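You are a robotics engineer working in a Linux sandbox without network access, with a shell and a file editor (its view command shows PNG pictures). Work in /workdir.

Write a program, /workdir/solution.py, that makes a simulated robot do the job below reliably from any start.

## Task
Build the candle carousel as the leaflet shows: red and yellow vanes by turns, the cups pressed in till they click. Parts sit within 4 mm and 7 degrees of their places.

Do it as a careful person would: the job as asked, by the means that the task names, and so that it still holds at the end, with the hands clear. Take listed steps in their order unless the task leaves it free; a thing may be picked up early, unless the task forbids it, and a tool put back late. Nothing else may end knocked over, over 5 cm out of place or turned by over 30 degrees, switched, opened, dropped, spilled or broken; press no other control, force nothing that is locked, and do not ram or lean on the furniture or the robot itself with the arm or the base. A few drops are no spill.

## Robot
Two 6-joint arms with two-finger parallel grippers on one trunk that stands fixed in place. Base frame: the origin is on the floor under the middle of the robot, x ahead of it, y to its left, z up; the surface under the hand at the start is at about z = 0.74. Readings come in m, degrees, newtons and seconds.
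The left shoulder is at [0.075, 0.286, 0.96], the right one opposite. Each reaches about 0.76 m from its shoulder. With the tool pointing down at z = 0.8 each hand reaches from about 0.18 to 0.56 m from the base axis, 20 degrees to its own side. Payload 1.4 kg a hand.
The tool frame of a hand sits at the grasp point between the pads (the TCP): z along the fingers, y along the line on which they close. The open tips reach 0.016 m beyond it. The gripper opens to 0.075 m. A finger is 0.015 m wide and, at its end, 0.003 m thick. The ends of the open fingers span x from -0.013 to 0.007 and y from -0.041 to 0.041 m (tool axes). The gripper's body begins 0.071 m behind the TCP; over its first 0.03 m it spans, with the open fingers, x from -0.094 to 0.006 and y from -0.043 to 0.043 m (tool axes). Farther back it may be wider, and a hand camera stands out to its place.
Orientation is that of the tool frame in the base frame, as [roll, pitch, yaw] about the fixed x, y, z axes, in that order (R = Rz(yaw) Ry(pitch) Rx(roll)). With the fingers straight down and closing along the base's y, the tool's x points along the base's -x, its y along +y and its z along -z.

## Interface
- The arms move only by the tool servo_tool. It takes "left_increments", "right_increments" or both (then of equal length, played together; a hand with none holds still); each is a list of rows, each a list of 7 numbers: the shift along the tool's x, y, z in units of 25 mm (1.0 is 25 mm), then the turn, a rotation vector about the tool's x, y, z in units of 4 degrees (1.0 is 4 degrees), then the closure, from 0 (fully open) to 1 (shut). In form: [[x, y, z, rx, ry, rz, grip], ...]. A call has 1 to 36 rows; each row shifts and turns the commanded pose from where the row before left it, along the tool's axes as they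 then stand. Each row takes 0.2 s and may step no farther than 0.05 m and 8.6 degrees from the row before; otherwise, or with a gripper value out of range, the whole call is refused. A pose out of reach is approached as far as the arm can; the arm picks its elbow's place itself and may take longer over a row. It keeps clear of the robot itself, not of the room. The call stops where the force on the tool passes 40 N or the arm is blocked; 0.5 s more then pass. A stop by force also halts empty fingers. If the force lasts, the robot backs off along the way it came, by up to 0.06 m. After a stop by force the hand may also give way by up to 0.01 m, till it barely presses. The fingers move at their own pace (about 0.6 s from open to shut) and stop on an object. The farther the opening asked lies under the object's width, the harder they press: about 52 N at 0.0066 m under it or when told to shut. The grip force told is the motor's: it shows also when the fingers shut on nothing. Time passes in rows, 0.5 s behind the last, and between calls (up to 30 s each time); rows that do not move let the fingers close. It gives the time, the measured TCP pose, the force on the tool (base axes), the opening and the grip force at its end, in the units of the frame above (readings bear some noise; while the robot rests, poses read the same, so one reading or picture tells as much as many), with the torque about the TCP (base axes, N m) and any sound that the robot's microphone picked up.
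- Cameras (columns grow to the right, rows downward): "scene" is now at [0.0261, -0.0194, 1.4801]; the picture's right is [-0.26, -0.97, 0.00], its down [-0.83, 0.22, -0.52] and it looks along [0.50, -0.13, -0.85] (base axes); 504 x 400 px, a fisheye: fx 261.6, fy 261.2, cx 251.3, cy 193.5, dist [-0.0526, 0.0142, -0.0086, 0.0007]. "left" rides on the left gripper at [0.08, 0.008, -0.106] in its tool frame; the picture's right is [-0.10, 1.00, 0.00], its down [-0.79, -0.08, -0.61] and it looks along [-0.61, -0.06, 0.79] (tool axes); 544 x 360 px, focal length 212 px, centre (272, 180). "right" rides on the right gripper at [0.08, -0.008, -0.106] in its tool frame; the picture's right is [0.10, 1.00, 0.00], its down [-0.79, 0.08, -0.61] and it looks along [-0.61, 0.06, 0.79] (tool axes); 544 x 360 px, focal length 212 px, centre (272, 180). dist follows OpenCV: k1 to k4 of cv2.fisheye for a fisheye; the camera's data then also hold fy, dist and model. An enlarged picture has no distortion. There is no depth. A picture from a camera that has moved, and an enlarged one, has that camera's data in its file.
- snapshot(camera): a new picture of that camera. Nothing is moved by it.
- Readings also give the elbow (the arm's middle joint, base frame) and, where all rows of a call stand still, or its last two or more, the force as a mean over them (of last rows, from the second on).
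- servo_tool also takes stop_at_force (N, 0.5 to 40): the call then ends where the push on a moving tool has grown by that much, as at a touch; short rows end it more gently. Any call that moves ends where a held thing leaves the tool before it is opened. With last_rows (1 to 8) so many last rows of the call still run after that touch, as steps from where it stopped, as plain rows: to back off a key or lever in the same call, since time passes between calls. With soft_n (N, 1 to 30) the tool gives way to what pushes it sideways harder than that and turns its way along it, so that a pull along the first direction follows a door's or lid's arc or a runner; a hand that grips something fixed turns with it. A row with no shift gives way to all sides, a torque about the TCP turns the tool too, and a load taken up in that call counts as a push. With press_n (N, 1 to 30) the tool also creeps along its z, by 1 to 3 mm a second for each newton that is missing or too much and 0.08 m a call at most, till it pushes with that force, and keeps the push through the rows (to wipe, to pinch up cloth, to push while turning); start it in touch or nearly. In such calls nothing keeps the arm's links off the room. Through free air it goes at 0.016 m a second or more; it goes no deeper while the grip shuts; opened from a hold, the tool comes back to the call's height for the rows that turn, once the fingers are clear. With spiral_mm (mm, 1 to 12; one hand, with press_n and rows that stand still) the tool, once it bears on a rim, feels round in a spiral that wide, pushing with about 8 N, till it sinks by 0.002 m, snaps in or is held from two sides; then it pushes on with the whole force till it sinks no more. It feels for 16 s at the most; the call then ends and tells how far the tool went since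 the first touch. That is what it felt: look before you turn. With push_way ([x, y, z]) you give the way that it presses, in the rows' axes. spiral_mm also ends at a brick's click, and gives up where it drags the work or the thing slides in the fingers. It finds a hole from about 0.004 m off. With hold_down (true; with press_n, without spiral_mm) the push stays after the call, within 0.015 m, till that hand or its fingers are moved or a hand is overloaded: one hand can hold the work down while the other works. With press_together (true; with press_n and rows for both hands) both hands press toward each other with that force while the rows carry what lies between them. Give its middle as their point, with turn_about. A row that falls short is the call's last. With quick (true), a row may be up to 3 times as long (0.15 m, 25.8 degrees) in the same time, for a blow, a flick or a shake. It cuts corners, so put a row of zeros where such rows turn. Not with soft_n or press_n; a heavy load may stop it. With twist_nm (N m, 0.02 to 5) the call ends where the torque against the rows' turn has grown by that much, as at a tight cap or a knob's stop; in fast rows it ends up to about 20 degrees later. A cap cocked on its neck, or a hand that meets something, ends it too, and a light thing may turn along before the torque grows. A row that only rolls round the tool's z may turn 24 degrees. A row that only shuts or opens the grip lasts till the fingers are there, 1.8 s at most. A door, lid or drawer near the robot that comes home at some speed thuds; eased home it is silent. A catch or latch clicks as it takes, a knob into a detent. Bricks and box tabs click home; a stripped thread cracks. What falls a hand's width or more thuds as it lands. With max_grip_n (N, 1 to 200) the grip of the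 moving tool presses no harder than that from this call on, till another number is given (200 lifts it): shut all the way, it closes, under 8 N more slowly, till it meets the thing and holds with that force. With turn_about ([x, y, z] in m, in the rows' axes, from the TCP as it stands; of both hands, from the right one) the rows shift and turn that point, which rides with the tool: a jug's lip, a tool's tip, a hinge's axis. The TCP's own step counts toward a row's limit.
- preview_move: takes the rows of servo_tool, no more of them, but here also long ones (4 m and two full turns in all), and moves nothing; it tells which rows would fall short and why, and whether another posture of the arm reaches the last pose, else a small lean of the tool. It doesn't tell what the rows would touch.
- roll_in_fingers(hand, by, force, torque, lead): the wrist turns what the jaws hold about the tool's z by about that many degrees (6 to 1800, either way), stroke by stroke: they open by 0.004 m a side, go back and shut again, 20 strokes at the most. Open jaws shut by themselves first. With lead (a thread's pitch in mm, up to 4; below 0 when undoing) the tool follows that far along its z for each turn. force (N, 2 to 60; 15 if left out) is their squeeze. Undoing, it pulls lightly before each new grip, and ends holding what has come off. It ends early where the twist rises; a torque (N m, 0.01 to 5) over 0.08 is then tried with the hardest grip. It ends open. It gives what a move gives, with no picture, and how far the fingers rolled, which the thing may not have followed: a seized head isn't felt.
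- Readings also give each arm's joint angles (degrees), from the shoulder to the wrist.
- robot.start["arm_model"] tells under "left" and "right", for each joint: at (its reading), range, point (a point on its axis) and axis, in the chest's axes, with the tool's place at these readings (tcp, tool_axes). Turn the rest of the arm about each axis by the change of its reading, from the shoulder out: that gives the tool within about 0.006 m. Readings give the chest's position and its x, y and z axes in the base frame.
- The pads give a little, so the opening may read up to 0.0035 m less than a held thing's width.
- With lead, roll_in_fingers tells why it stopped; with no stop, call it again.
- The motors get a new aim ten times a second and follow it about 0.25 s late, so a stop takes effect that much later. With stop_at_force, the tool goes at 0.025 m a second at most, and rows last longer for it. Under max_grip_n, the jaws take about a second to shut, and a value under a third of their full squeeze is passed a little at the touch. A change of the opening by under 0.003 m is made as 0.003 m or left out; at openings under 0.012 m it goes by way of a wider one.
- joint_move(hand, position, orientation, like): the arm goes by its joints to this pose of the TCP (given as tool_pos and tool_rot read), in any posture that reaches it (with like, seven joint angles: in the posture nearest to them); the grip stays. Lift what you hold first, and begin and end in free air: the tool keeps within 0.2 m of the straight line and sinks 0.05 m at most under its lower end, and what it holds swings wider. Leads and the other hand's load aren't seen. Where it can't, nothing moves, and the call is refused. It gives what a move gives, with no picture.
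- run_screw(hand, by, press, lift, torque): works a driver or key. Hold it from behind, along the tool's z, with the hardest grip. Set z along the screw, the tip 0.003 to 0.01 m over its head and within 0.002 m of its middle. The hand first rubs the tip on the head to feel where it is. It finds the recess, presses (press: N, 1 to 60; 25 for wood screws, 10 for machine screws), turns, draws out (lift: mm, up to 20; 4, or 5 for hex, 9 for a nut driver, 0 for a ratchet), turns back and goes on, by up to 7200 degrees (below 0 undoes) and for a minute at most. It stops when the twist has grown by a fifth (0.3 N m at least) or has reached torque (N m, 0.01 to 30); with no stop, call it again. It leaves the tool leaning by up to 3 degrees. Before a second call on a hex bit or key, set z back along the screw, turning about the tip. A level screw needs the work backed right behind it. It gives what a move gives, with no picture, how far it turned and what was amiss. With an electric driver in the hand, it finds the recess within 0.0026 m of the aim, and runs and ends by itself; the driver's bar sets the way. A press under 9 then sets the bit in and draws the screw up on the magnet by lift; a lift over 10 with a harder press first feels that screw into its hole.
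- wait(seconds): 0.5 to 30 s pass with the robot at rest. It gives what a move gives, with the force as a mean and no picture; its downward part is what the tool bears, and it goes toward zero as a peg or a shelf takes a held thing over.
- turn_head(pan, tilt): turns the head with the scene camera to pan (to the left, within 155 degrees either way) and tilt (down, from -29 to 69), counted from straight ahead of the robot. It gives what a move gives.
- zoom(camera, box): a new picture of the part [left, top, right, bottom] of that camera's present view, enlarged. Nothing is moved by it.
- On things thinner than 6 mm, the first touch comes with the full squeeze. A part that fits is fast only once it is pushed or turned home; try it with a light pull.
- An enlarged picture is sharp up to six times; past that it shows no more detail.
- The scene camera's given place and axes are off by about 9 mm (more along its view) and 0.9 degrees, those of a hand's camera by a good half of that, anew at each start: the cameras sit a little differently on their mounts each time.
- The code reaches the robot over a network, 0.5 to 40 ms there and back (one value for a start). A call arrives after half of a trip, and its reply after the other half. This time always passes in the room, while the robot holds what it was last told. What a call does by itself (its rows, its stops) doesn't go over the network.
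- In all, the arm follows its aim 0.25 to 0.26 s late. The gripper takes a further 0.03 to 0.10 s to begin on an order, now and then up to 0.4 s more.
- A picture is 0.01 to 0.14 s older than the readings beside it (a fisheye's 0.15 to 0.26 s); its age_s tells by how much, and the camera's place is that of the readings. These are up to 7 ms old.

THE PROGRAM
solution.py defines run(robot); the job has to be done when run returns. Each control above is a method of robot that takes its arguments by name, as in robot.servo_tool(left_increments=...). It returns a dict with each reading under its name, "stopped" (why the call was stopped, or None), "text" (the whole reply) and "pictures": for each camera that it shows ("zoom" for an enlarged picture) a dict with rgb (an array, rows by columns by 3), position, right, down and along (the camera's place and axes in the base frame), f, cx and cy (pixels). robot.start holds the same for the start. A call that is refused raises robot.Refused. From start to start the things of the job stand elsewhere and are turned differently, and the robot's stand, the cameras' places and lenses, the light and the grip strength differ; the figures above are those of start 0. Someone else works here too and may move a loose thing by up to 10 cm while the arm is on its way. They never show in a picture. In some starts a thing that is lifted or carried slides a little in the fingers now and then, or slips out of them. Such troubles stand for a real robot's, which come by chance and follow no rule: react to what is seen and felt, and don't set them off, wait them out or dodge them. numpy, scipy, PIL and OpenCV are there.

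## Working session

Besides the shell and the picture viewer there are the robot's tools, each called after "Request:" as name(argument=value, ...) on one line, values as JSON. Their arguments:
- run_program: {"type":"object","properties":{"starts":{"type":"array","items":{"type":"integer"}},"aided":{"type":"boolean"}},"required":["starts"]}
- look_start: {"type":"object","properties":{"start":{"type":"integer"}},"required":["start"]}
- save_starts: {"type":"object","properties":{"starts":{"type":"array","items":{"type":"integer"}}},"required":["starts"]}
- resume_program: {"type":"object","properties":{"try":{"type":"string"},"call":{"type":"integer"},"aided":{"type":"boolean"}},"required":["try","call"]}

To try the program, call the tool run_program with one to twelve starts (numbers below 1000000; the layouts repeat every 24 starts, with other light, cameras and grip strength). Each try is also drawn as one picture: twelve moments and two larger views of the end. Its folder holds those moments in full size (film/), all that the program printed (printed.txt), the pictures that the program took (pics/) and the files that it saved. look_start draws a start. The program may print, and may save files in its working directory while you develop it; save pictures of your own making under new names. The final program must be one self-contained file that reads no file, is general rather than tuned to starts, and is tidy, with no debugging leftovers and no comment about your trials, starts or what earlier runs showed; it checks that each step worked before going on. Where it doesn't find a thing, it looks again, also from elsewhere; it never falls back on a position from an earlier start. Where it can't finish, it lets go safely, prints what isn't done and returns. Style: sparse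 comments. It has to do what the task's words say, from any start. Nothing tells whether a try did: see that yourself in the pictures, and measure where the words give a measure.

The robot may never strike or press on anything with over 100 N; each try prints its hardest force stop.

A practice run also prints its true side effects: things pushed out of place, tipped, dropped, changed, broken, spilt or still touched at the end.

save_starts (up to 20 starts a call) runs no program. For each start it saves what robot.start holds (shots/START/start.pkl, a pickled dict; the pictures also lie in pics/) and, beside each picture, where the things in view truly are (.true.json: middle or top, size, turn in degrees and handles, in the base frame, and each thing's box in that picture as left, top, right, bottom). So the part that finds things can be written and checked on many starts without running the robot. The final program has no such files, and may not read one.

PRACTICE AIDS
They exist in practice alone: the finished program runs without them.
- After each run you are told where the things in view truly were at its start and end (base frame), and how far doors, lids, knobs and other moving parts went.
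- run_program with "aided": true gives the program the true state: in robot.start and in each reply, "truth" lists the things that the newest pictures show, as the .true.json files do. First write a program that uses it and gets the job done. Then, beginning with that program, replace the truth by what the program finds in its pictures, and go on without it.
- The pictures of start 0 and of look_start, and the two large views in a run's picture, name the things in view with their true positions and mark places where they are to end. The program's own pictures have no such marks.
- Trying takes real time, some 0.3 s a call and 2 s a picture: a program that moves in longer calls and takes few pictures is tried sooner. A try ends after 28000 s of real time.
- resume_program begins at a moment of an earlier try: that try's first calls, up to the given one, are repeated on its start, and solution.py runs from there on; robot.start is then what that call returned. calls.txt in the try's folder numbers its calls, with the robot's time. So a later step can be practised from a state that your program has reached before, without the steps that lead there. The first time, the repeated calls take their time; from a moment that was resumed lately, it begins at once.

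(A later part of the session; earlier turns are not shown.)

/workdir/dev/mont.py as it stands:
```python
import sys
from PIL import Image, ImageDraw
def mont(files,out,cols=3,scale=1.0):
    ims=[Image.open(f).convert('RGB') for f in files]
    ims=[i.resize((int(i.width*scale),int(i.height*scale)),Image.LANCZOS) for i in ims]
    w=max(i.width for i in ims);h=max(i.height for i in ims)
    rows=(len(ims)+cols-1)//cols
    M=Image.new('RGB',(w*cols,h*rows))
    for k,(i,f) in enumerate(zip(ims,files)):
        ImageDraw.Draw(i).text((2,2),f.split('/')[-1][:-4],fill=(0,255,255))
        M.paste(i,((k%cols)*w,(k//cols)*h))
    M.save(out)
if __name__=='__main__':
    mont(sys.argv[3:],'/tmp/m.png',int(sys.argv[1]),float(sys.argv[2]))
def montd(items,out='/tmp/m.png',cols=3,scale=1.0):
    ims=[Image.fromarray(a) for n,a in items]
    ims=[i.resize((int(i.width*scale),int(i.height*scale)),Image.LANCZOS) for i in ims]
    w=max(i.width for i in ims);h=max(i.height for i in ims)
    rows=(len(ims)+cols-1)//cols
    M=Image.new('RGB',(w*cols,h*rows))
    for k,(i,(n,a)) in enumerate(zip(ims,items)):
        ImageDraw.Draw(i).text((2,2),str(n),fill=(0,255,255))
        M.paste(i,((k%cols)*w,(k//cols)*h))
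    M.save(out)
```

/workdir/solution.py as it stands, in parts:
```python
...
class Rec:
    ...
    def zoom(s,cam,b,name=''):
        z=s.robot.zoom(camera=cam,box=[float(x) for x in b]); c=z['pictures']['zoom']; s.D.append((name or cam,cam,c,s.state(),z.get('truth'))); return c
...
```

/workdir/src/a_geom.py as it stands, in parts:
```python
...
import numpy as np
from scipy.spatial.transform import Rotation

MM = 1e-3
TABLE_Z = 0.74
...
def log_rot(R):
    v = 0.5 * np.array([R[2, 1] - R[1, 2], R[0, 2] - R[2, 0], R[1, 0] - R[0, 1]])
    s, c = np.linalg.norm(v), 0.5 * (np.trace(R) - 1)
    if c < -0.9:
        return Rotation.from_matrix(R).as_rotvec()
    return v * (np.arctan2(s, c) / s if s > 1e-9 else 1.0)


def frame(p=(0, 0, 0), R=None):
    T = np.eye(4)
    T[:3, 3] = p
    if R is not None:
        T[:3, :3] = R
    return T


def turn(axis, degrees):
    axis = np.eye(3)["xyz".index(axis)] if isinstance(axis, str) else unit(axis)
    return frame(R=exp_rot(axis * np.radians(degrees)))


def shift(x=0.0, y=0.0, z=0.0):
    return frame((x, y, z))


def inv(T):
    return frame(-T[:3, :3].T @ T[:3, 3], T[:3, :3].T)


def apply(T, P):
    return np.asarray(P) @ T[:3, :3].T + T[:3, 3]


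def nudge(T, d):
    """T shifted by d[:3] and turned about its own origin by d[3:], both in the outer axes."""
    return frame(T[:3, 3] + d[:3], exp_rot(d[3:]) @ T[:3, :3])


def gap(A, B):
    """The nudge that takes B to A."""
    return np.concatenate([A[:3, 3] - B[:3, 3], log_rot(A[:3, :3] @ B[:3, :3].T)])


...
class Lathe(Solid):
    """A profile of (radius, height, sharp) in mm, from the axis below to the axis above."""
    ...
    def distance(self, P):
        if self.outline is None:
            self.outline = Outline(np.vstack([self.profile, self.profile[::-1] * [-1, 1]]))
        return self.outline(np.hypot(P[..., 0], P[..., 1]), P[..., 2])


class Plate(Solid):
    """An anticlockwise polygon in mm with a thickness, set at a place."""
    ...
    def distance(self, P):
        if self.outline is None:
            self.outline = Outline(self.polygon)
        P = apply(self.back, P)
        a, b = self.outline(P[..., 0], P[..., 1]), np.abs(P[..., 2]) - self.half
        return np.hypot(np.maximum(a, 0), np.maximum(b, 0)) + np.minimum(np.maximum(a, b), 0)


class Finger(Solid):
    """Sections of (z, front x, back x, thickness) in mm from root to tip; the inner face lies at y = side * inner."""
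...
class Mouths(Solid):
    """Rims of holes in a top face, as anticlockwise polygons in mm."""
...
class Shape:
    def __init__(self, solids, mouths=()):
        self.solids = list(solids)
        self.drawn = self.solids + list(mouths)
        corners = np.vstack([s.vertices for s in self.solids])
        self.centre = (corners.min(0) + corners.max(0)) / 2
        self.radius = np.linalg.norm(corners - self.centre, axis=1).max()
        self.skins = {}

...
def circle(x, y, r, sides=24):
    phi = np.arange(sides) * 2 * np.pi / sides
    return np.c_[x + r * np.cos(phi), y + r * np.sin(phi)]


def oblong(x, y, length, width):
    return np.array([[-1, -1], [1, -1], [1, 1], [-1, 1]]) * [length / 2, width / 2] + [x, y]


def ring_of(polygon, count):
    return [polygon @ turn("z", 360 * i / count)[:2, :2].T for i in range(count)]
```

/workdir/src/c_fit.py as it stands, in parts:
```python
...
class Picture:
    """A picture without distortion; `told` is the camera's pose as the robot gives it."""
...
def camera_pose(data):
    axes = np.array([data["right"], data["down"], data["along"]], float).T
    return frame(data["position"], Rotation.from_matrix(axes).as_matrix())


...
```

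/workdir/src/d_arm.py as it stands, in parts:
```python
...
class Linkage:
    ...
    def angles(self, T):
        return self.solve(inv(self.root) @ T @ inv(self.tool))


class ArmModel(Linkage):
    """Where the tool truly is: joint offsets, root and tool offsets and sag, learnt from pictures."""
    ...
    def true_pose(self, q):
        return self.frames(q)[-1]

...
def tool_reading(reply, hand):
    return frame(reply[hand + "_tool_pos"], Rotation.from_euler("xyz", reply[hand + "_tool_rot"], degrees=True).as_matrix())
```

```bash
cd /workdir
cat > src/b_parts.py <<'E'


# ---------------------------------------------------------------- the kit, in mm; a part's origin is its foot

BASE = Shape([Lathe("wood", [(0, 0, 0), (122, 0, 0), (122, 17, 1), (0, 17, 0)], 96),
              Lathe("metal", [(0, 17, 0), (8.15, 17, 1), (8.15, 20.4, 1), (2.8, 20.4, 0), (2.8, 88, 0), (0.8, 95, 0),
                              (0, 95, 0)], 24)],
             [Mouths(ring_of(circle(96.1, 0, 5.5), 3), 17)])
TURNTABLE = Shape([Lathe("green", [(0, 0, 0), (61, 0, 1), (61, 14, 1), (0, 14, 0)]),
                   Lathe("wood", [(0, 14, 0), (10, 14, 1), (10, 177, 1), (5, 177, 1), (5, 191, 1), (0, 191, 0)])],
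                  [Mouths(ring_of(circle(41, 0, 4.7), 3), 14)])
PUMPKIN = Shape([Lathe("orange", [(0, 14, 0), (10, 14.5, 0), (14.5, 20, 0), (16.2, 25, 0), (16.2, 30, 0), (15, 35, 0),
                                  (12.5, 39, 0), (8, 42, 0), (0, 40, 0)], 24),
                 Lathe("wood", [(0, 0, 0), (3.5, 0, 0), (4.3, 1, 0), (4.3, 11, 0), (11, 11, 1), (11, 14, 0), (0, 14, 0)])])
CUP = Shape([Lathe("brass", [(0, 0, 0), (4.2, 0, 0), (5, 1, 0), (5, 12, 0), (17.3, 12, 0), (19, 14, 1), (12, 16, 1),
                             (12, 35, 1), (9.3, 35, 1), (8.3, 34, 1), (8.3, 19, 1), (0, 19, 0)])])
CANDLE = Shape([Lathe("wax", [(0, 0, 0), (7.9, 0, 0), (7.9, 73, 0), (5, 76, 0), (0, 76.5, 0)], 32)])
HUB = Shape([Lathe("wood", [(0, 0, 0), (29, 0, 0), (29, 16.6, 1), (0, 16.6, 0)]),
             Lathe("dark", [(0, 16.6, 0), (9.6, 16.6, 1), (7, 21, 0), (10.9, 26, 0), (10.9, 30, 0), (9, 31, 0),
                            (8.4, 39.7, 0), (0.3, 48, 0), (0, 48, 0)], 24)],
            [Mouths(ring_of(oblong(20.6, 0, 9.3, 5.3), 6), 16.6)])
LEAF_SIDE = [(0, 7.8), (1.2, 12), (3, 13.8), (5.5, 14.1), (10, 12.7), (14.5, 11.6), (17.5, 12.6), (21, 17.2), (23.5, 21),
             (26, 21.9), (29, 20.3), (33, 17.5), (36.5, 17.2), (40, 19.7), (43, 22.7), (45.5, 23.9), (48, 22.9),
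             (52, 18.9), (56, 16), (60, 16.2), (65, 17.7), (68, 17.3), (71, 13.8), (74.5, 6), (78, 0.9), (82, 1.1)]
LEAF = shift(27.5 * MM, 0, 28 * MM) @ turn("x", -30)
VANE = Shape([Plate("wood", [(-3.4, 0), (3.4, 0), (4.5, 1.3), (4.5, 14), (19, 14.5), (36.7, 23.6), (36.5, 31.5),
                             (-5, 31.5), (-5, 14), (-4.5, 14), (-4.5, 1.3)], 4.8, turn("x", 90)),
              Plate("leaf", [(x, -y) for x, y in LEAF_SIDE] + [(85.6, 0)] + LEAF_SIDE[::-1], 2, LEAF, sharp=False)])

FINGER = [(-30, 8.5, -40, 12.9), (-14, 8.5, -27.5, 6.4), (16, 7, -5.7, 2.3)]
FINGER_ROOT = [(-70, 9, -94, 28), (-58, 8.5, -88, 24), (-48, 8.5, -62, 20)]
FULL_OPENING = 0.075


def fingers(opening, whole=False):
    return Shape([Finger(FINGER_ROOT * whole + FINGER, opening / 2 + 0.3 * MM, side) for side in (1, -1)])


def plausible(paint, inner, outer, rim):
    if paint == "hole":
        return (inner.sum(-1) < outer.sum(-1)) * 1.0
    if paint == "hand":
        return np.where(inner.sum(-1) < outer.sum(-1), 1.0, 0.3)
    return np.ones(inner.shape[:2])
E
cat > src/e_world.py <<'E'


# ---------------------------------------------------------------- keeping clear

def ball_row(a, b, radius, count):
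    return [(*p, radius) for p in np.linspace(a, b, count)]


def finger_balls():
    z, front, back, thick = np.array(FINGER_ROOT + FINGER).T
    balls = []
    for at, count in ((15, 4), (10, 4), (4, 5), (-3, 5), (-11, 6), (-20, 5), (-30, 4), (-42, 4), (-58, 4)):
        r = np.interp(at, z, thick) / 2
        balls += ball_row((np.interp(at, z, front) - r, r, at), (np.interp(at, z, back) + r, r, at), r, count)
    return np.array(balls) * MM


FINGER_BALLS = finger_balls()
PALM_BALLS = MM * np.array(
    [(x, y, -80, 15) for x in (-6, -31, -56, -81) for y in (-32, -11, 11, 32)] + [(-80, 0, -102, 18)]
    + ball_row((-44, 0, -105), (-44, 0, -140), 32, 2) + ball_row((-5, 0, -120), (68, 0, -119), 8, 7))
LINK_BALLS = {1: MM * np.array(ball_row((0, 0, 90), (0, 0, 264), 48, 4)),
              2: MM * np.array(ball_row((55, 0, 55), (245, 0, 60), 42, 5)),
              3: MM * np.array(ball_row((10, 0, -35), (5, 0, -70), 40, 2)),
              4: MM * np.array(ball_row((0, 0, 0), (60, 0, 0), 38, 3))}
FAR = 0.04


def hand_balls(opening, hand):
    finger = FINGER_BALLS + [0, opening / 2, 0, 0]
    lens = MM * np.array([90, 8 if hand == "left" else -8, -118, 17])
    return np.vstack([finger, finger * [1, -1, 1, 1], PALM_BALLS, lens])


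def carry(T, P):
    """Points P in each of the frames T."""
    return P @ np.swapaxes(T[..., :3, :3], -1, -2) + T[..., None, :3, 3]


def clearance(centres, radii, things):
    """For each set of balls, the least distance to the table and the things, up to FAR."""
    least = np.minimum((centres[..., 2] - radii).min(-1) - TABLE_Z, FAR)
    lo, hi = centres.min((0, 1)) - radii.max() - FAR, centres.max((0, 1)) + radii.max() + FAR
    for thing in things:
        a, b = thing.bounds()
        if (a < hi).all() and (b > lo).all():
            reach = radii + FAR
            near = np.ones(centres.shape[:2], bool)
            for k in range(3):
                near &= (centres[..., k] > a[k] - reach) & (centres[..., k] < b[k] + reach)
            i, j = np.nonzero(near)
            np.minimum.at(least, i, thing.shape.distance(apply(inv(thing.pose), centres[i, j])) - radii[j] - thing.margin)
    return least


class Thing:
    """`state` is "loose", "held", "set" (in its place) or "scenery"; `margin` is kept clear besides."""

    def __init__(self, name, shape, pose, state="loose", margin=0.0):
        self.name, self.shape, self.pose, self.state, self.margin = name, shape, pose, state, margin

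    def middle(self):
        return apply(self.pose, self.shape.centre)

    def bounds(self):
        half = np.abs(self.pose[:3, :3]) @ self.shape.half + self.margin
        return self.middle() - half, self.middle() + half


def route(start, goal, nodes, clear_between, lengths):
    """The shortest way over some of the nodes; steps are tried only when they lie on it."""
    nodes = np.vstack([start, goal, nodes])
    cost = lengths(nodes[:, None] - nodes) + 0.03
    tried = set()
    for _ in range(400):
        before = dijkstra(cost, indices=1, return_predecessors=True)[1]
        way = [0]
        while way[-1] > 1 or len(way) == 1:
            way.append(before[way[-1]])
        if way[-1] != 1:
            return None
        for a, b in zip(way, way[1:]):
            if (a, b) not in tried:
                if not clear_between(nodes[a], nodes[b]):
                    cost[a, b] = cost[b, a] = 0
                    break
                tried.add((a, b))
        else:
            return nodes[way]
    return None
E
python3 - <<'E'
import re
p='/workdir/src/a_geom.py'; s=open(p).read()
s=s.replace("from scipy.spatial.transform import Rotation","from scipy.sparse.csgraph import dijkstra\nfrom scipy.spatial.transform import Rotation")
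s=s.replace("        self.radius = np.linalg.norm(corners","        self.half = (corners.max(0) - corners.min(0)) / 2\n        self.radius = np.linalg.norm(corners")
open(p,'w').write(s)
E
cat > src/f_motion.py <<'E'


# ---------------------------------------------------------------- moving an arm

class Trouble(Exception):
    """A step didn't work; the message says which."""


def between(A, B, t):
    return nudge(A, gap(B, A) * t)


def leaning(yaw, lean, roll=0.0):
    """The tool pointing down, leant toward `yaw` with its camera beneath, then rolled about the fingers."""
    return turn("z", yaw) @ turn("y", -lean) @ frame(R=np.diag([-1.0, 1, -1])) @ turn("z", roll)


class Arm:
    SWEEP = np.radians([0.55, 0.55, 0.45, 0.28, 0.2, 0.13])
    SWIVEL_PLAY = 0.14

    def __init__(self, cell, hand):
        self.cell, self.hand, self.side = cell, hand, 1 if hand == "left" else -1
        start = cell.reply
        self.model = ArmModel(start["arm_model"][hand], frame(start["chest position"], np.array(start["chest axes"]).T))
        self.model.limits[0] = sorted(self.side * np.array([-80, 100]))
        self.aim = self.reading = tool_reading(start, hand)
        self.q = self.model.angles(self.reading)
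        self.opening = self.asked = start[hand + "_opening"]
        self.view = start["pictures"][hand]
        self.mount = inv(self.reading) @ camera_pose(self.view)
        self.mount_error, self.bias = np.eye(4), np.eye(4)
        self.load = self.hold = None
        self.random = np.random.default_rng(0)

    def read(self, reply):
        self.reading = tool_reading(reply, self.hand)
        self.opening, self.squeeze = reply[self.hand + "_opening"], reply[self.hand + "_grip_force"]
        self.force = np.array(reply[self.hand + "_contact_force"])
        q = self.model.angles(self.reading)
        if np.isfinite(q).all():
            q[0] = np.clip(self.q[0], q[0] - self.SWIVEL_PLAY, q[0] + self.SWIVEL_PLAY)
            self.q = q
        if self.load:
            self.load.pose = self.pose() @ self.hold

    def pose(self):
        return self.bias @ self.model.true_pose(self.q)

    def joints_for(self, T):
        return self.model.joints_for(inv(self.bias) @ T)

    def camera(self):
        return self.pose() @ self.mount_error @ self.mount

    def balls(self, q, opening, load=None):
        """Centres and radii of the balls that fill the arm, and those of a load given as (shape, hold)."""
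        frames = [self.bias @ T for T in self.model.frames(q)]
        hand = hand_balls(opening, self.hand)
        if load:
            skin = apply(load[1], load[0].skin(max(0.006, load[0].radius / 8)))
            hand = np.vstack([hand, np.c_[skin, np.zeros(len(skin))]])
        sets = [(frames[i], balls) for i, balls in LINK_BALLS.items()] + [(frames[-1], hand)]
        return np.concatenate([carry(T, b[:, :3]) for T, b in sets], -2), np.concatenate([b[:, 3] for _, b in sets])

    def carried(self):
        return (self.load.shape, self.hold) if self.load else None

    def clearance(self, q, opening, load=None, skip=(), mate=True):
        centres, radii = self.balls(np.atleast_2d(q), opening, load)
        things = [t for t in self.cell.things if t is not self.load and t not in skip]
        least = clearance(centres, radii, things)
        trunk = np.hypot(centres[..., 0] + 0.02, centres[..., 1] * 0.7) - radii - 0.15
        least = np.minimum(least, trunk[:, len(LINK_BALLS[1]):].min(1))
        if mate:
            other = self.cell.other(self)
            least = np.minimum(least, ball_gaps(centres, radii, *other.balls(other.q, other.opening)) - 0.01)
        return least

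    def sweep(self, step):
        return np.linalg.norm(step * self.SWEEP, axis=-1)

    def rows(self, poses):
        rows = []
        for T in poses:
            step = inv(self.aim) @ T
            rows.append([*(step[:3, 3] / 0.025), *(np.degrees(log_rot(step[:3, :3])) / 4), 1 - self.asked / FULL_OPENING])
            self.aim = T
        return np.array(rows).tolist()

    def play(self, poses, **options):
        """Sends poses as the motors read them; tells why the arm stopped short, if it did."""
        for i in range(0, len(poses), 36):
            reply = self.cell.call("servo_tool", **{self.hand + "_increments": self.rows(poses[i:i + 36])}, **options)
            if reply["stopped"]:
                self.aim = self.reading
                return reply["stopped"]
        return None

    def plan(self, goal, margin, skip=()):
        opening, load = max(self.opening, self.asked * (not self.load)), self.carried()

        def room(q):
            return self.clearance(q, opening, load, skip)

        ends = np.array([self.q, goal])
        at_ends = room(ends)

        def clear_between(a, b):
            q = np.linspace(a, b, int(self.sweep(b - a) / 0.012) + 2)
            need = (at_ends - 0.002 + 0.12 * self.sweep(q[:, None] - ends)).min(1)
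            return bool((room(q) >= np.minimum(need, margin)).all())

        if clear_between(*ends):
            return ends
        for count in (30, 120):
            t = np.clip(self.random.uniform(-0.4, 1.4, (8 * count, 1)), 0, 1)
            nodes = ends[0] * (1 - t) + ends[1] * t
            nodes += (self.random.normal(size=nodes.shape) * [14, 16, 16, 22, 20, 20] + [0, -14, 0, 0, 0, 0]) \
                * self.random.uniform(0.2, 1.6, t.shape)
            nodes = nodes[self.model.room(nodes) > 4][:3 * count]
            way = route(*ends, nodes[room(nodes) > margin + 0.005][:count], clear_between, self.sweep)
            if way is not None:
                return way
        return None

    def travel(self, goal, margin=0.022, skip=()):
        """Goes to the joint angles along a way that is clear."""
        way = self.plan(goal, margin, skip)
        if way is None:
            way = self.plan(goal, margin / 2, skip)
        if way is None:
            raise Trouble(f"no clear way for the {self.hand} arm")
        poses = []
        for a, b in zip(way, way[1:]):
            dense = np.linspace(a, b, 200)
            T = self.model.pose(dense)
            shifts = np.linalg.norm(np.diff(T[:, :3, 3], axis=0), axis=1)
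            turned = np.linalg.norm(np.diff(T[:, :3, :3], axis=0), axis=(1, 2)) / np.sqrt(2)
            done = np.concatenate([[0], np.cumsum(np.maximum(shifts / 0.042, np.degrees(turned) / 7.6))])
            marks = np.linspace(0, done[-1], int(done[-1]) + 2)[1:]
            poses += list(self.model.pose(a + np.interp(marks, done, np.linspace(0, 1, 200))[:, None] * (b - a)))
            poses.append(poses[-1])
        lead = gap(poses[0], self.aim)
        if np.linalg.norm(lead[:3]) > 0.048 or np.linalg.norm(lead[3:]) > np.radians(8.4):
            poses = self.line(poses[0], 0.03) + poses[1:]
        stopped = self.play(poses[:-1])
        self.bias = np.eye(4)
        if stopped:
            raise Trouble(f"the {self.hand} arm was stopped on its way")

    def line(self, T, pace):
        step = gap(T, self.aim)
        n = int(max(np.linalg.norm(step[:3]) / pace, np.linalg.norm(step[3:]) / min(4 * pace, 0.13))) + 1
        return [nudge(self.aim, step * (i + 1) / n) for i in range(n)]

    def toward(self, T, pace=0.012, share=1.0, **options):
        """One straight move by what is left to the true pose T."""
        left = share * gap(T, self.pose())
        R = self.reading[:3, :3] @ self.pose()[:3, :3].T
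        return self.play(self.line(nudge(self.aim, np.concatenate([R @ left[:3], R @ left[3:]])), pace), **options)

    def set_opening(self, opening, **options):
        self.asked = float(np.clip(opening, 0, FULL_OPENING))
        self.play([self.aim], **options)


def ball_gaps(centres, radii, others, other_radii):
    near = np.linalg.norm(others - np.clip(others, centres.min((0, 1)), centres.max((0, 1))), axis=1) < other_radii + 0.1
    least = np.full(len(centres), FAR + 0.01)
    if near.any():
        others, other_radii = others[near], other_radii[near]
        i, j = np.nonzero(((centres > others.min(0) - 0.15) & (centres < others.max(0) + 0.15)).all(-1))
        if len(i):
            np.minimum.at(least, i, (cdist(centres[i, j], others) - other_radii).min(1) - radii[j])
    return least
E
sed -i 's/^from scipy.spatial.transform import Rotation/from scipy.spatial.distance import cdist\nfrom scipy.spatial.transform import Rotation/' src/a_geom.py
python3 -c "
import pickle
s=pickle.load(open('shots/0/start.pkl','rb')); print(s.keys()); print({k:v for k,v in s['pictures']['scene'].items() if k!='rgb'}); print({k:v for k,v in s['pictures']['left'].items() if k!='rgb'})"; cat dev/fit_finger.py
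```

```text
dict_keys(['stopped', 'text', 'time_s', 'left_tool_pos', 'left_tool_rot', 'left_contact_force', 'left_ft_torque', 'left_opening', 'left_grip_force', 'left_joint angles', 'left_elbow', 'right_tool_pos', 'right_tool_rot', 'right_contact_force', 'right_ft_torque', 'right_opening', 'right_grip_force', 'right_joint angles', 'right_elbow', 'chest position', 'chest axes', 'head pan, tilt', 'pictures', 'arm_model'])
{'position': array([ 0.0261, -0.0194,  1.4801]), 'right': array([-0.26  , -0.9656,  0.    ]), 'down': array([-0.8255,  0.2222, -0.5188]), 'along': array([ 0.501 , -0.1349, -0.8549]), 'f': 261.6, 'cx': 251.3, 'cy': 193.5, 'fy': 261.2, 'dist': array([-0.0526,  0.0142, -0.0086,  0.0007]), 'model': 'fisheye', 'age_s': 0.226}
{'position': array([0.1844, 0.0783, 1.0996]), 'right': array([0.1   , 0.995 , 0.0016]), 'down': array([ 0.7813, -0.0796,  0.6191]), 'along': array([ 0.6161, -0.0606, -0.7853]), 'f': 212.3, 'cx': 272.0, 'cy': 180.0, 'age_s': 0.138}
from tools import *
load(globals())
from basic import pose
def build(p,op):
    sec=[(p['z1'],p['f1'],p['b1'],p['t1']),(p['z2'],p['f2'],p['b2'],p['t2']),(p['z3'],p['f3'],p['b3'],p['t3'])]
    return Shape([Finger(sec,op/2+p['o']*MM,s) for s in (1,-1)])
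par=dict(z1=-30,f1=7,b1=-48,t1=13,z2=-13,f2=6.5,b2=-31,t2=6.4,z3=16,f3=6,b3=-6,t3=2.1,o=0.4)
SS=[]
def own(c,state,h,g=None,reach=24):
    pic=Picture(c); T=frame(*pose(state,h)); g=g or Guess(inv(T)@pic.told,spread(4.5,0.4))
    s=Sight(pic,g,build(par,state[h+'_opening']),Guess(np.eye(4))); s.key=state[h+'_opening']; s.name=h; SS.append(s)
    if reach: snap_to(s,reach,g); adjust([s],(16,10,6,4))
    return g
for st in range(12):
    d=pickle.load(open(f'shots/{st}/start.pkl','rb'))
    for h in HANDS: own(d['pictures'][h],d,h)
d=data('010'); g=None
for n,cam,c,state,tr in d['D']:
    if n=='own': g=own(c,state,'right',g,0 if g else 50)
    elif n[0]=='r':
        pic=Picture(c); b=Guess(frame(*pose(state,'right')),spread(20,3)); s=Sight(pic,Guess(pic.told),build(par,0.075),b); s.key=0.075; s.name=n
        snap_to(s,50,b); adjust([s],(16,10,6,4)); SS.append(s)
print(np.array([s.score for s in SS]))
for r in (10,8,6,4,4): par=shapefit(globals(),build,par,{'*':4,'z3':0,'z1':0,'o':0.5},SS,reach=r)
E=np.array([gap(s.camera.pose,s.camera.prior) for s in SS[:24]]); print(E[:,:3].mean(0)*1000,E[:,:3].std(0)*1000,np.degrees(E[:,3:]).mean(0),np.degrees(E[:,3:]).std(0))
print(SS[0].camera.prior,SS[1].camera.prior)
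print(np.sqrt(np.diag(SS[0].camera.covariance))[:3]*1000)
montd([(s.name,overlay([s])) for s in [SS[i] for i in (25,27,29)]],cols=3)
```

```bash
cd /workdir/dev; python3 -c "
from tools import *
load(globals(),'f')
for st in range(12):
    s=pickle.load(open(f'../shots/{st}/start.pkl','rb'))
    o=[]
    for h in HANDS:
        M=ArmModel(s['arm_model'][h],frame(s['chest position'],np.array(s['chest axes']).T)); o+=[s[h+'_tool_pos'],M.angles(tool_reading(s,h)).round()]
    print(*o,s['chest position'],s['head pan, tilt'],s['pictures']['scene']['position'])
for q in ([-62,-12,0,-20,0,0],[-62,-15,-5,-10,0,0],[-60,-20,10,-20,0,0]): print(M.pose(np.array(q,float))[:3,2:].T)
"
```

```text
[0.2647, 0.0705, 0.9937] [-43.  14.  -5. -10.   0.  43.] [0.2949, -0.2607, 1.0334] [ 8.  3. -1. -2.  1. -8.] [0.0, -0.0, 0.9601] [-15.1, 58.7] [ 0.03 -0.02  1.48]
[0.2978, 0.404, 0.9919] [ 20.   6.   6. -12.   1. -20.] [0.2976, -0.2579, 0.9932] [  8.   3.   9. -12.   0.  -8.] [-0.0, 0.0001, 0.9601] [-22.4, 68.8] [ 0.01 -0.02  1.47]
[0.312, 0.1213, 0.9933] [-31.  17.  -7.  -9.   0.  31.] [0.2307, -0.1457, 1.0344] [ 36.  -1.   3.  -2.   0. -36.] [0.0, -0.0001, 0.96] [-18.2, 68.8] [ 0.01 -0.02  1.47]
[0.2637, 0.462, 0.9925] [ 33.   5.   7. -12.   1. -33.] [0.2608, -0.4621, 0.9912] [-33.   4.   8. -12.  -1.  33.] [0.0001, 0.0001, 0.9601] [3.2, 68.8] [0.01 0.   1.47]
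[0.2662, 0.4605, 0.9923] [ 32.   5.   6. -12.   1. -32.] [0.2981, -0.1483, 0.9934] [ 28.  10.   0. -11.   0. -28.] [-0.0001, -0.0001, 0.9599] [6.3, 68.8] [0.01 0.01 1.47]
[0.262, 0.4598, 0.9901] [ 33.   4.   8. -12.   1. -32.] [0.2602, -0.4621, 0.9894] [-33.   4.   8. -13.  -1.  33.] [0.0001, 0.0, 0.9599] [-10.1, 48.5] [ 0.04 -0.02  1.49]
[0.287, 0.4273, 0.992] [ 25.   6.   6. -12.   1. -25.] [0.3128, -0.2399, 0.9934] [ 11.   7.   5. -11.   0. -11.] [0.0, 0.0, 0.9601] [-15.7, 57.3] [ 0.03 -0.02  1.48]
[0.2664, 0.462, 0.9915] [ 33.   5.   6. -12.   1. -32.] [0.2587, -0.4635, 0.9905] [-34.   4.   8. -12.  -1.  33.] [-0.0, -0.0, 0.9599] [-14.9, 52.9] [ 0.03 -0.02  1.49]
[0.2783, 0.4449, 0.9919] [ 29.   6.   6. -12.   1. -28.] [0.2464, -0.4826, 0.9918] [-38.   4.   7. -12.  -1.  38.] [0.0001, 0.0, 0.96] [5.4, 68.8] [0.01 0.01 1.47]
[0.2991, 0.4022, 0.9906] [ 19.   6.   6. -12.   1. -19.] [0.2991, -0.2554, 0.9928] [  9.   3.   8. -12.   0.  -9.] [-0.0001, 0.0001, 0.9601] [-29.9, 60.4] [ 0.02 -0.04  1.48]
[0.287, 0.4294, 0.9909] [ 25.   6.   6. -12.   1. -25.] [0.3136, -0.2383, 0.9932] [ 12.   7.   4. -11.   0. -12.] [0.0, -0.0001, 0.9598] [1.8, 42.6] [0.05 0.   1.5 ]
[0.2795, 0.4376, 0.992] [ 27.   5.   6. -12.   1. -27.] [0.3214, -0.2272, 0.9941] [ 13.   9.   1. -11.   0. -13.] [-0.0, 0.0001, 0.9601] [-10.8, 43.8] [ 0.04 -0.02  1.5 ]
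[[ 0.25 -0.47 -0.85]
 [ 0.19 -0.55  1.1 ]]
[[ 0.23 -0.44 -0.87]
 [ 0.17 -0.51  1.13]]
[[ 0.25 -0.43 -0.87]
 [ 0.18 -0.51  1.08]]
```

```bash
cd /workdir; cat > src/g_cell.py <<'E'


# ---------------------------------------------------------------- the robot and its cameras

class Cell:
    def __init__(self, robot):
        self.robot, self.reply, self.things = robot, robot.start, []
        self.arms = [Arm(self, hand) for hand in HANDS]
        self.view, self.view_error = robot.start["pictures"]["scene"], np.eye(4)
        self.gains = {camera: np.ones(3) for camera in ("scene",) + HANDS}
        self.sounds = []

    def call(self, control, **arguments):
        self.reply = getattr(self.robot, control)(**arguments)
        for arm in self.arms:
            arm.read(self.reply)
        return self.reply

    def other(self, arm):
        return self.arms[arm is self.arms[0]]

    def named(self, name, state=None):
        return [t for t in self.things if t.name.endswith(name) and state in (None, t.state)]

    def park(self, arm):
        arm.travel(np.array([62.0 * arm.side, -12, 0, -20, 0, 0]))

    def enlarge(self, camera, view, pixels, least):
        size = np.array(view["rgb"].shape[1::-1], float)
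        lo, hi = np.clip(pixels.min(0), 0, size), np.clip(pixels.max(0), 0, size)
        shape = np.ones(2) if camera == "scene" else size / size[0]
        half = shape * min(max(((hi - lo) / shape).max(), size[0] * least), (size / shape).min()) / 2
        middle = np.clip((lo + hi) / 2, half, size - half)
        reply = self.robot.zoom(camera=camera, box=np.clip([middle - half, middle + half], 0, size).ravel().tolist())
        return Picture(reply["pictures"]["zoom"], self.gains[camera])

    def scene_picture(self, points):
        """An enlarged picture from the head that holds these points, and where it was taken from."""
        view = self.view
        P = apply(inv(self.view_error @ camera_pose(view)), points)
        off = np.hypot(P[:, 0], P[:, 1]) + 1e-9
        theta = np.arctan2(off, P[:, 2])
        bent = theta * (1 + sum(k * theta ** (2 * i + 2) for i, k in enumerate(view["dist"])))
        pixels = P[:, :2] * (bent / off)[:, None] * [view["f"], view["fy"]] + [view["cx"], view["cy"]]
        picture = self.enlarge("scene", view, pixels, 1 / 6)
        return picture, self.view_error @ picture.told

    def hand_picture(self, arm, points):
        """An enlarged picture from the hand that holds these points, and its camera's place on the tool."""
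        P = apply(inv(arm.camera()), points)
        pixels = P[:, :2] / np.maximum(P[:, 2:], 0.02) * arm.view["f"] + [arm.view["cx"], arm.view["cy"]]
        picture = self.enlarge(arm.hand, arm.view, pixels, 1 / 5)
        return picture, arm.mount_error @ inv(arm.reading) @ picture.told

    def face_table(self):
        self.call("turn_head", pan=0, tilt=56)
        self.view = self.robot.snapshot(camera="scene")["pictures"]["scene"]


def box_around(centre, half):
    return np.asarray(centre) + np.array(list(itertools.product((-1, 1), repeat=3))) * half
E
cat > dev/build.py <<'E'
import sys,glob
s=''.join(open(f).read() for f in sorted(glob.glob('/workdir/src/*.py')))
for f in sys.argv[1:]: s+='\n\n'+open(f).read()
open('/workdir/solution.py','w').write(s); compile(s,'solution.py','exec'); print(s.count('\n'),'lines')
E
cat > dev/rec.py <<'E'
import pickle, time, os
class Tap:
    """records pictures and replies"""
    def __init__(s,robot): s.r=robot; s.start=robot.start; s.Refused=robot.Refused; s.P=[]; s.L=[]; s.truth=robot.start.get('truth'); s.last=robot.start; s.n=0
    def __getattr__(s,name):
        def f(**kw):
            r=getattr(s.r,name)(**kw); s.n+=1
            if r.get('truth'): s.truth=r['truth']
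            if 'left_tool_pos' in r: s.last=r
            st={k:v for k,v in s.last.items() if k not in('pictures','arm_model','truth')}
            for c,p in (r.get('pictures') or {}).items(): s.P.append((kw.get('camera',c),p,st,r.get('truth')))
            s.L.append((name,kw,st,r.get('text')))
            return r
        return f
    def save(s,**more): pickle.dump(dict(P=s.P,L=s.L,start=s.start,**more),open('data.pkl','wb'))
E
cat > /tmp/x.py <<'E'
def run(robot):
    robot=Tap(robot); c=Cell(robot)
    try: print(os.listdir('/workdir'))
    except Exception as e: print(e)
    for a in c.arms: c.park(a)
    c.face_table()
    for y in (0.4,0,-0.4): c.scene_picture(box_around([.52,y,.76],[.29,.24,0]))
    robot.save()
E
python3 dev/build.py dev/rec.py /tmp/x.py
```

```text
1027 lines
```

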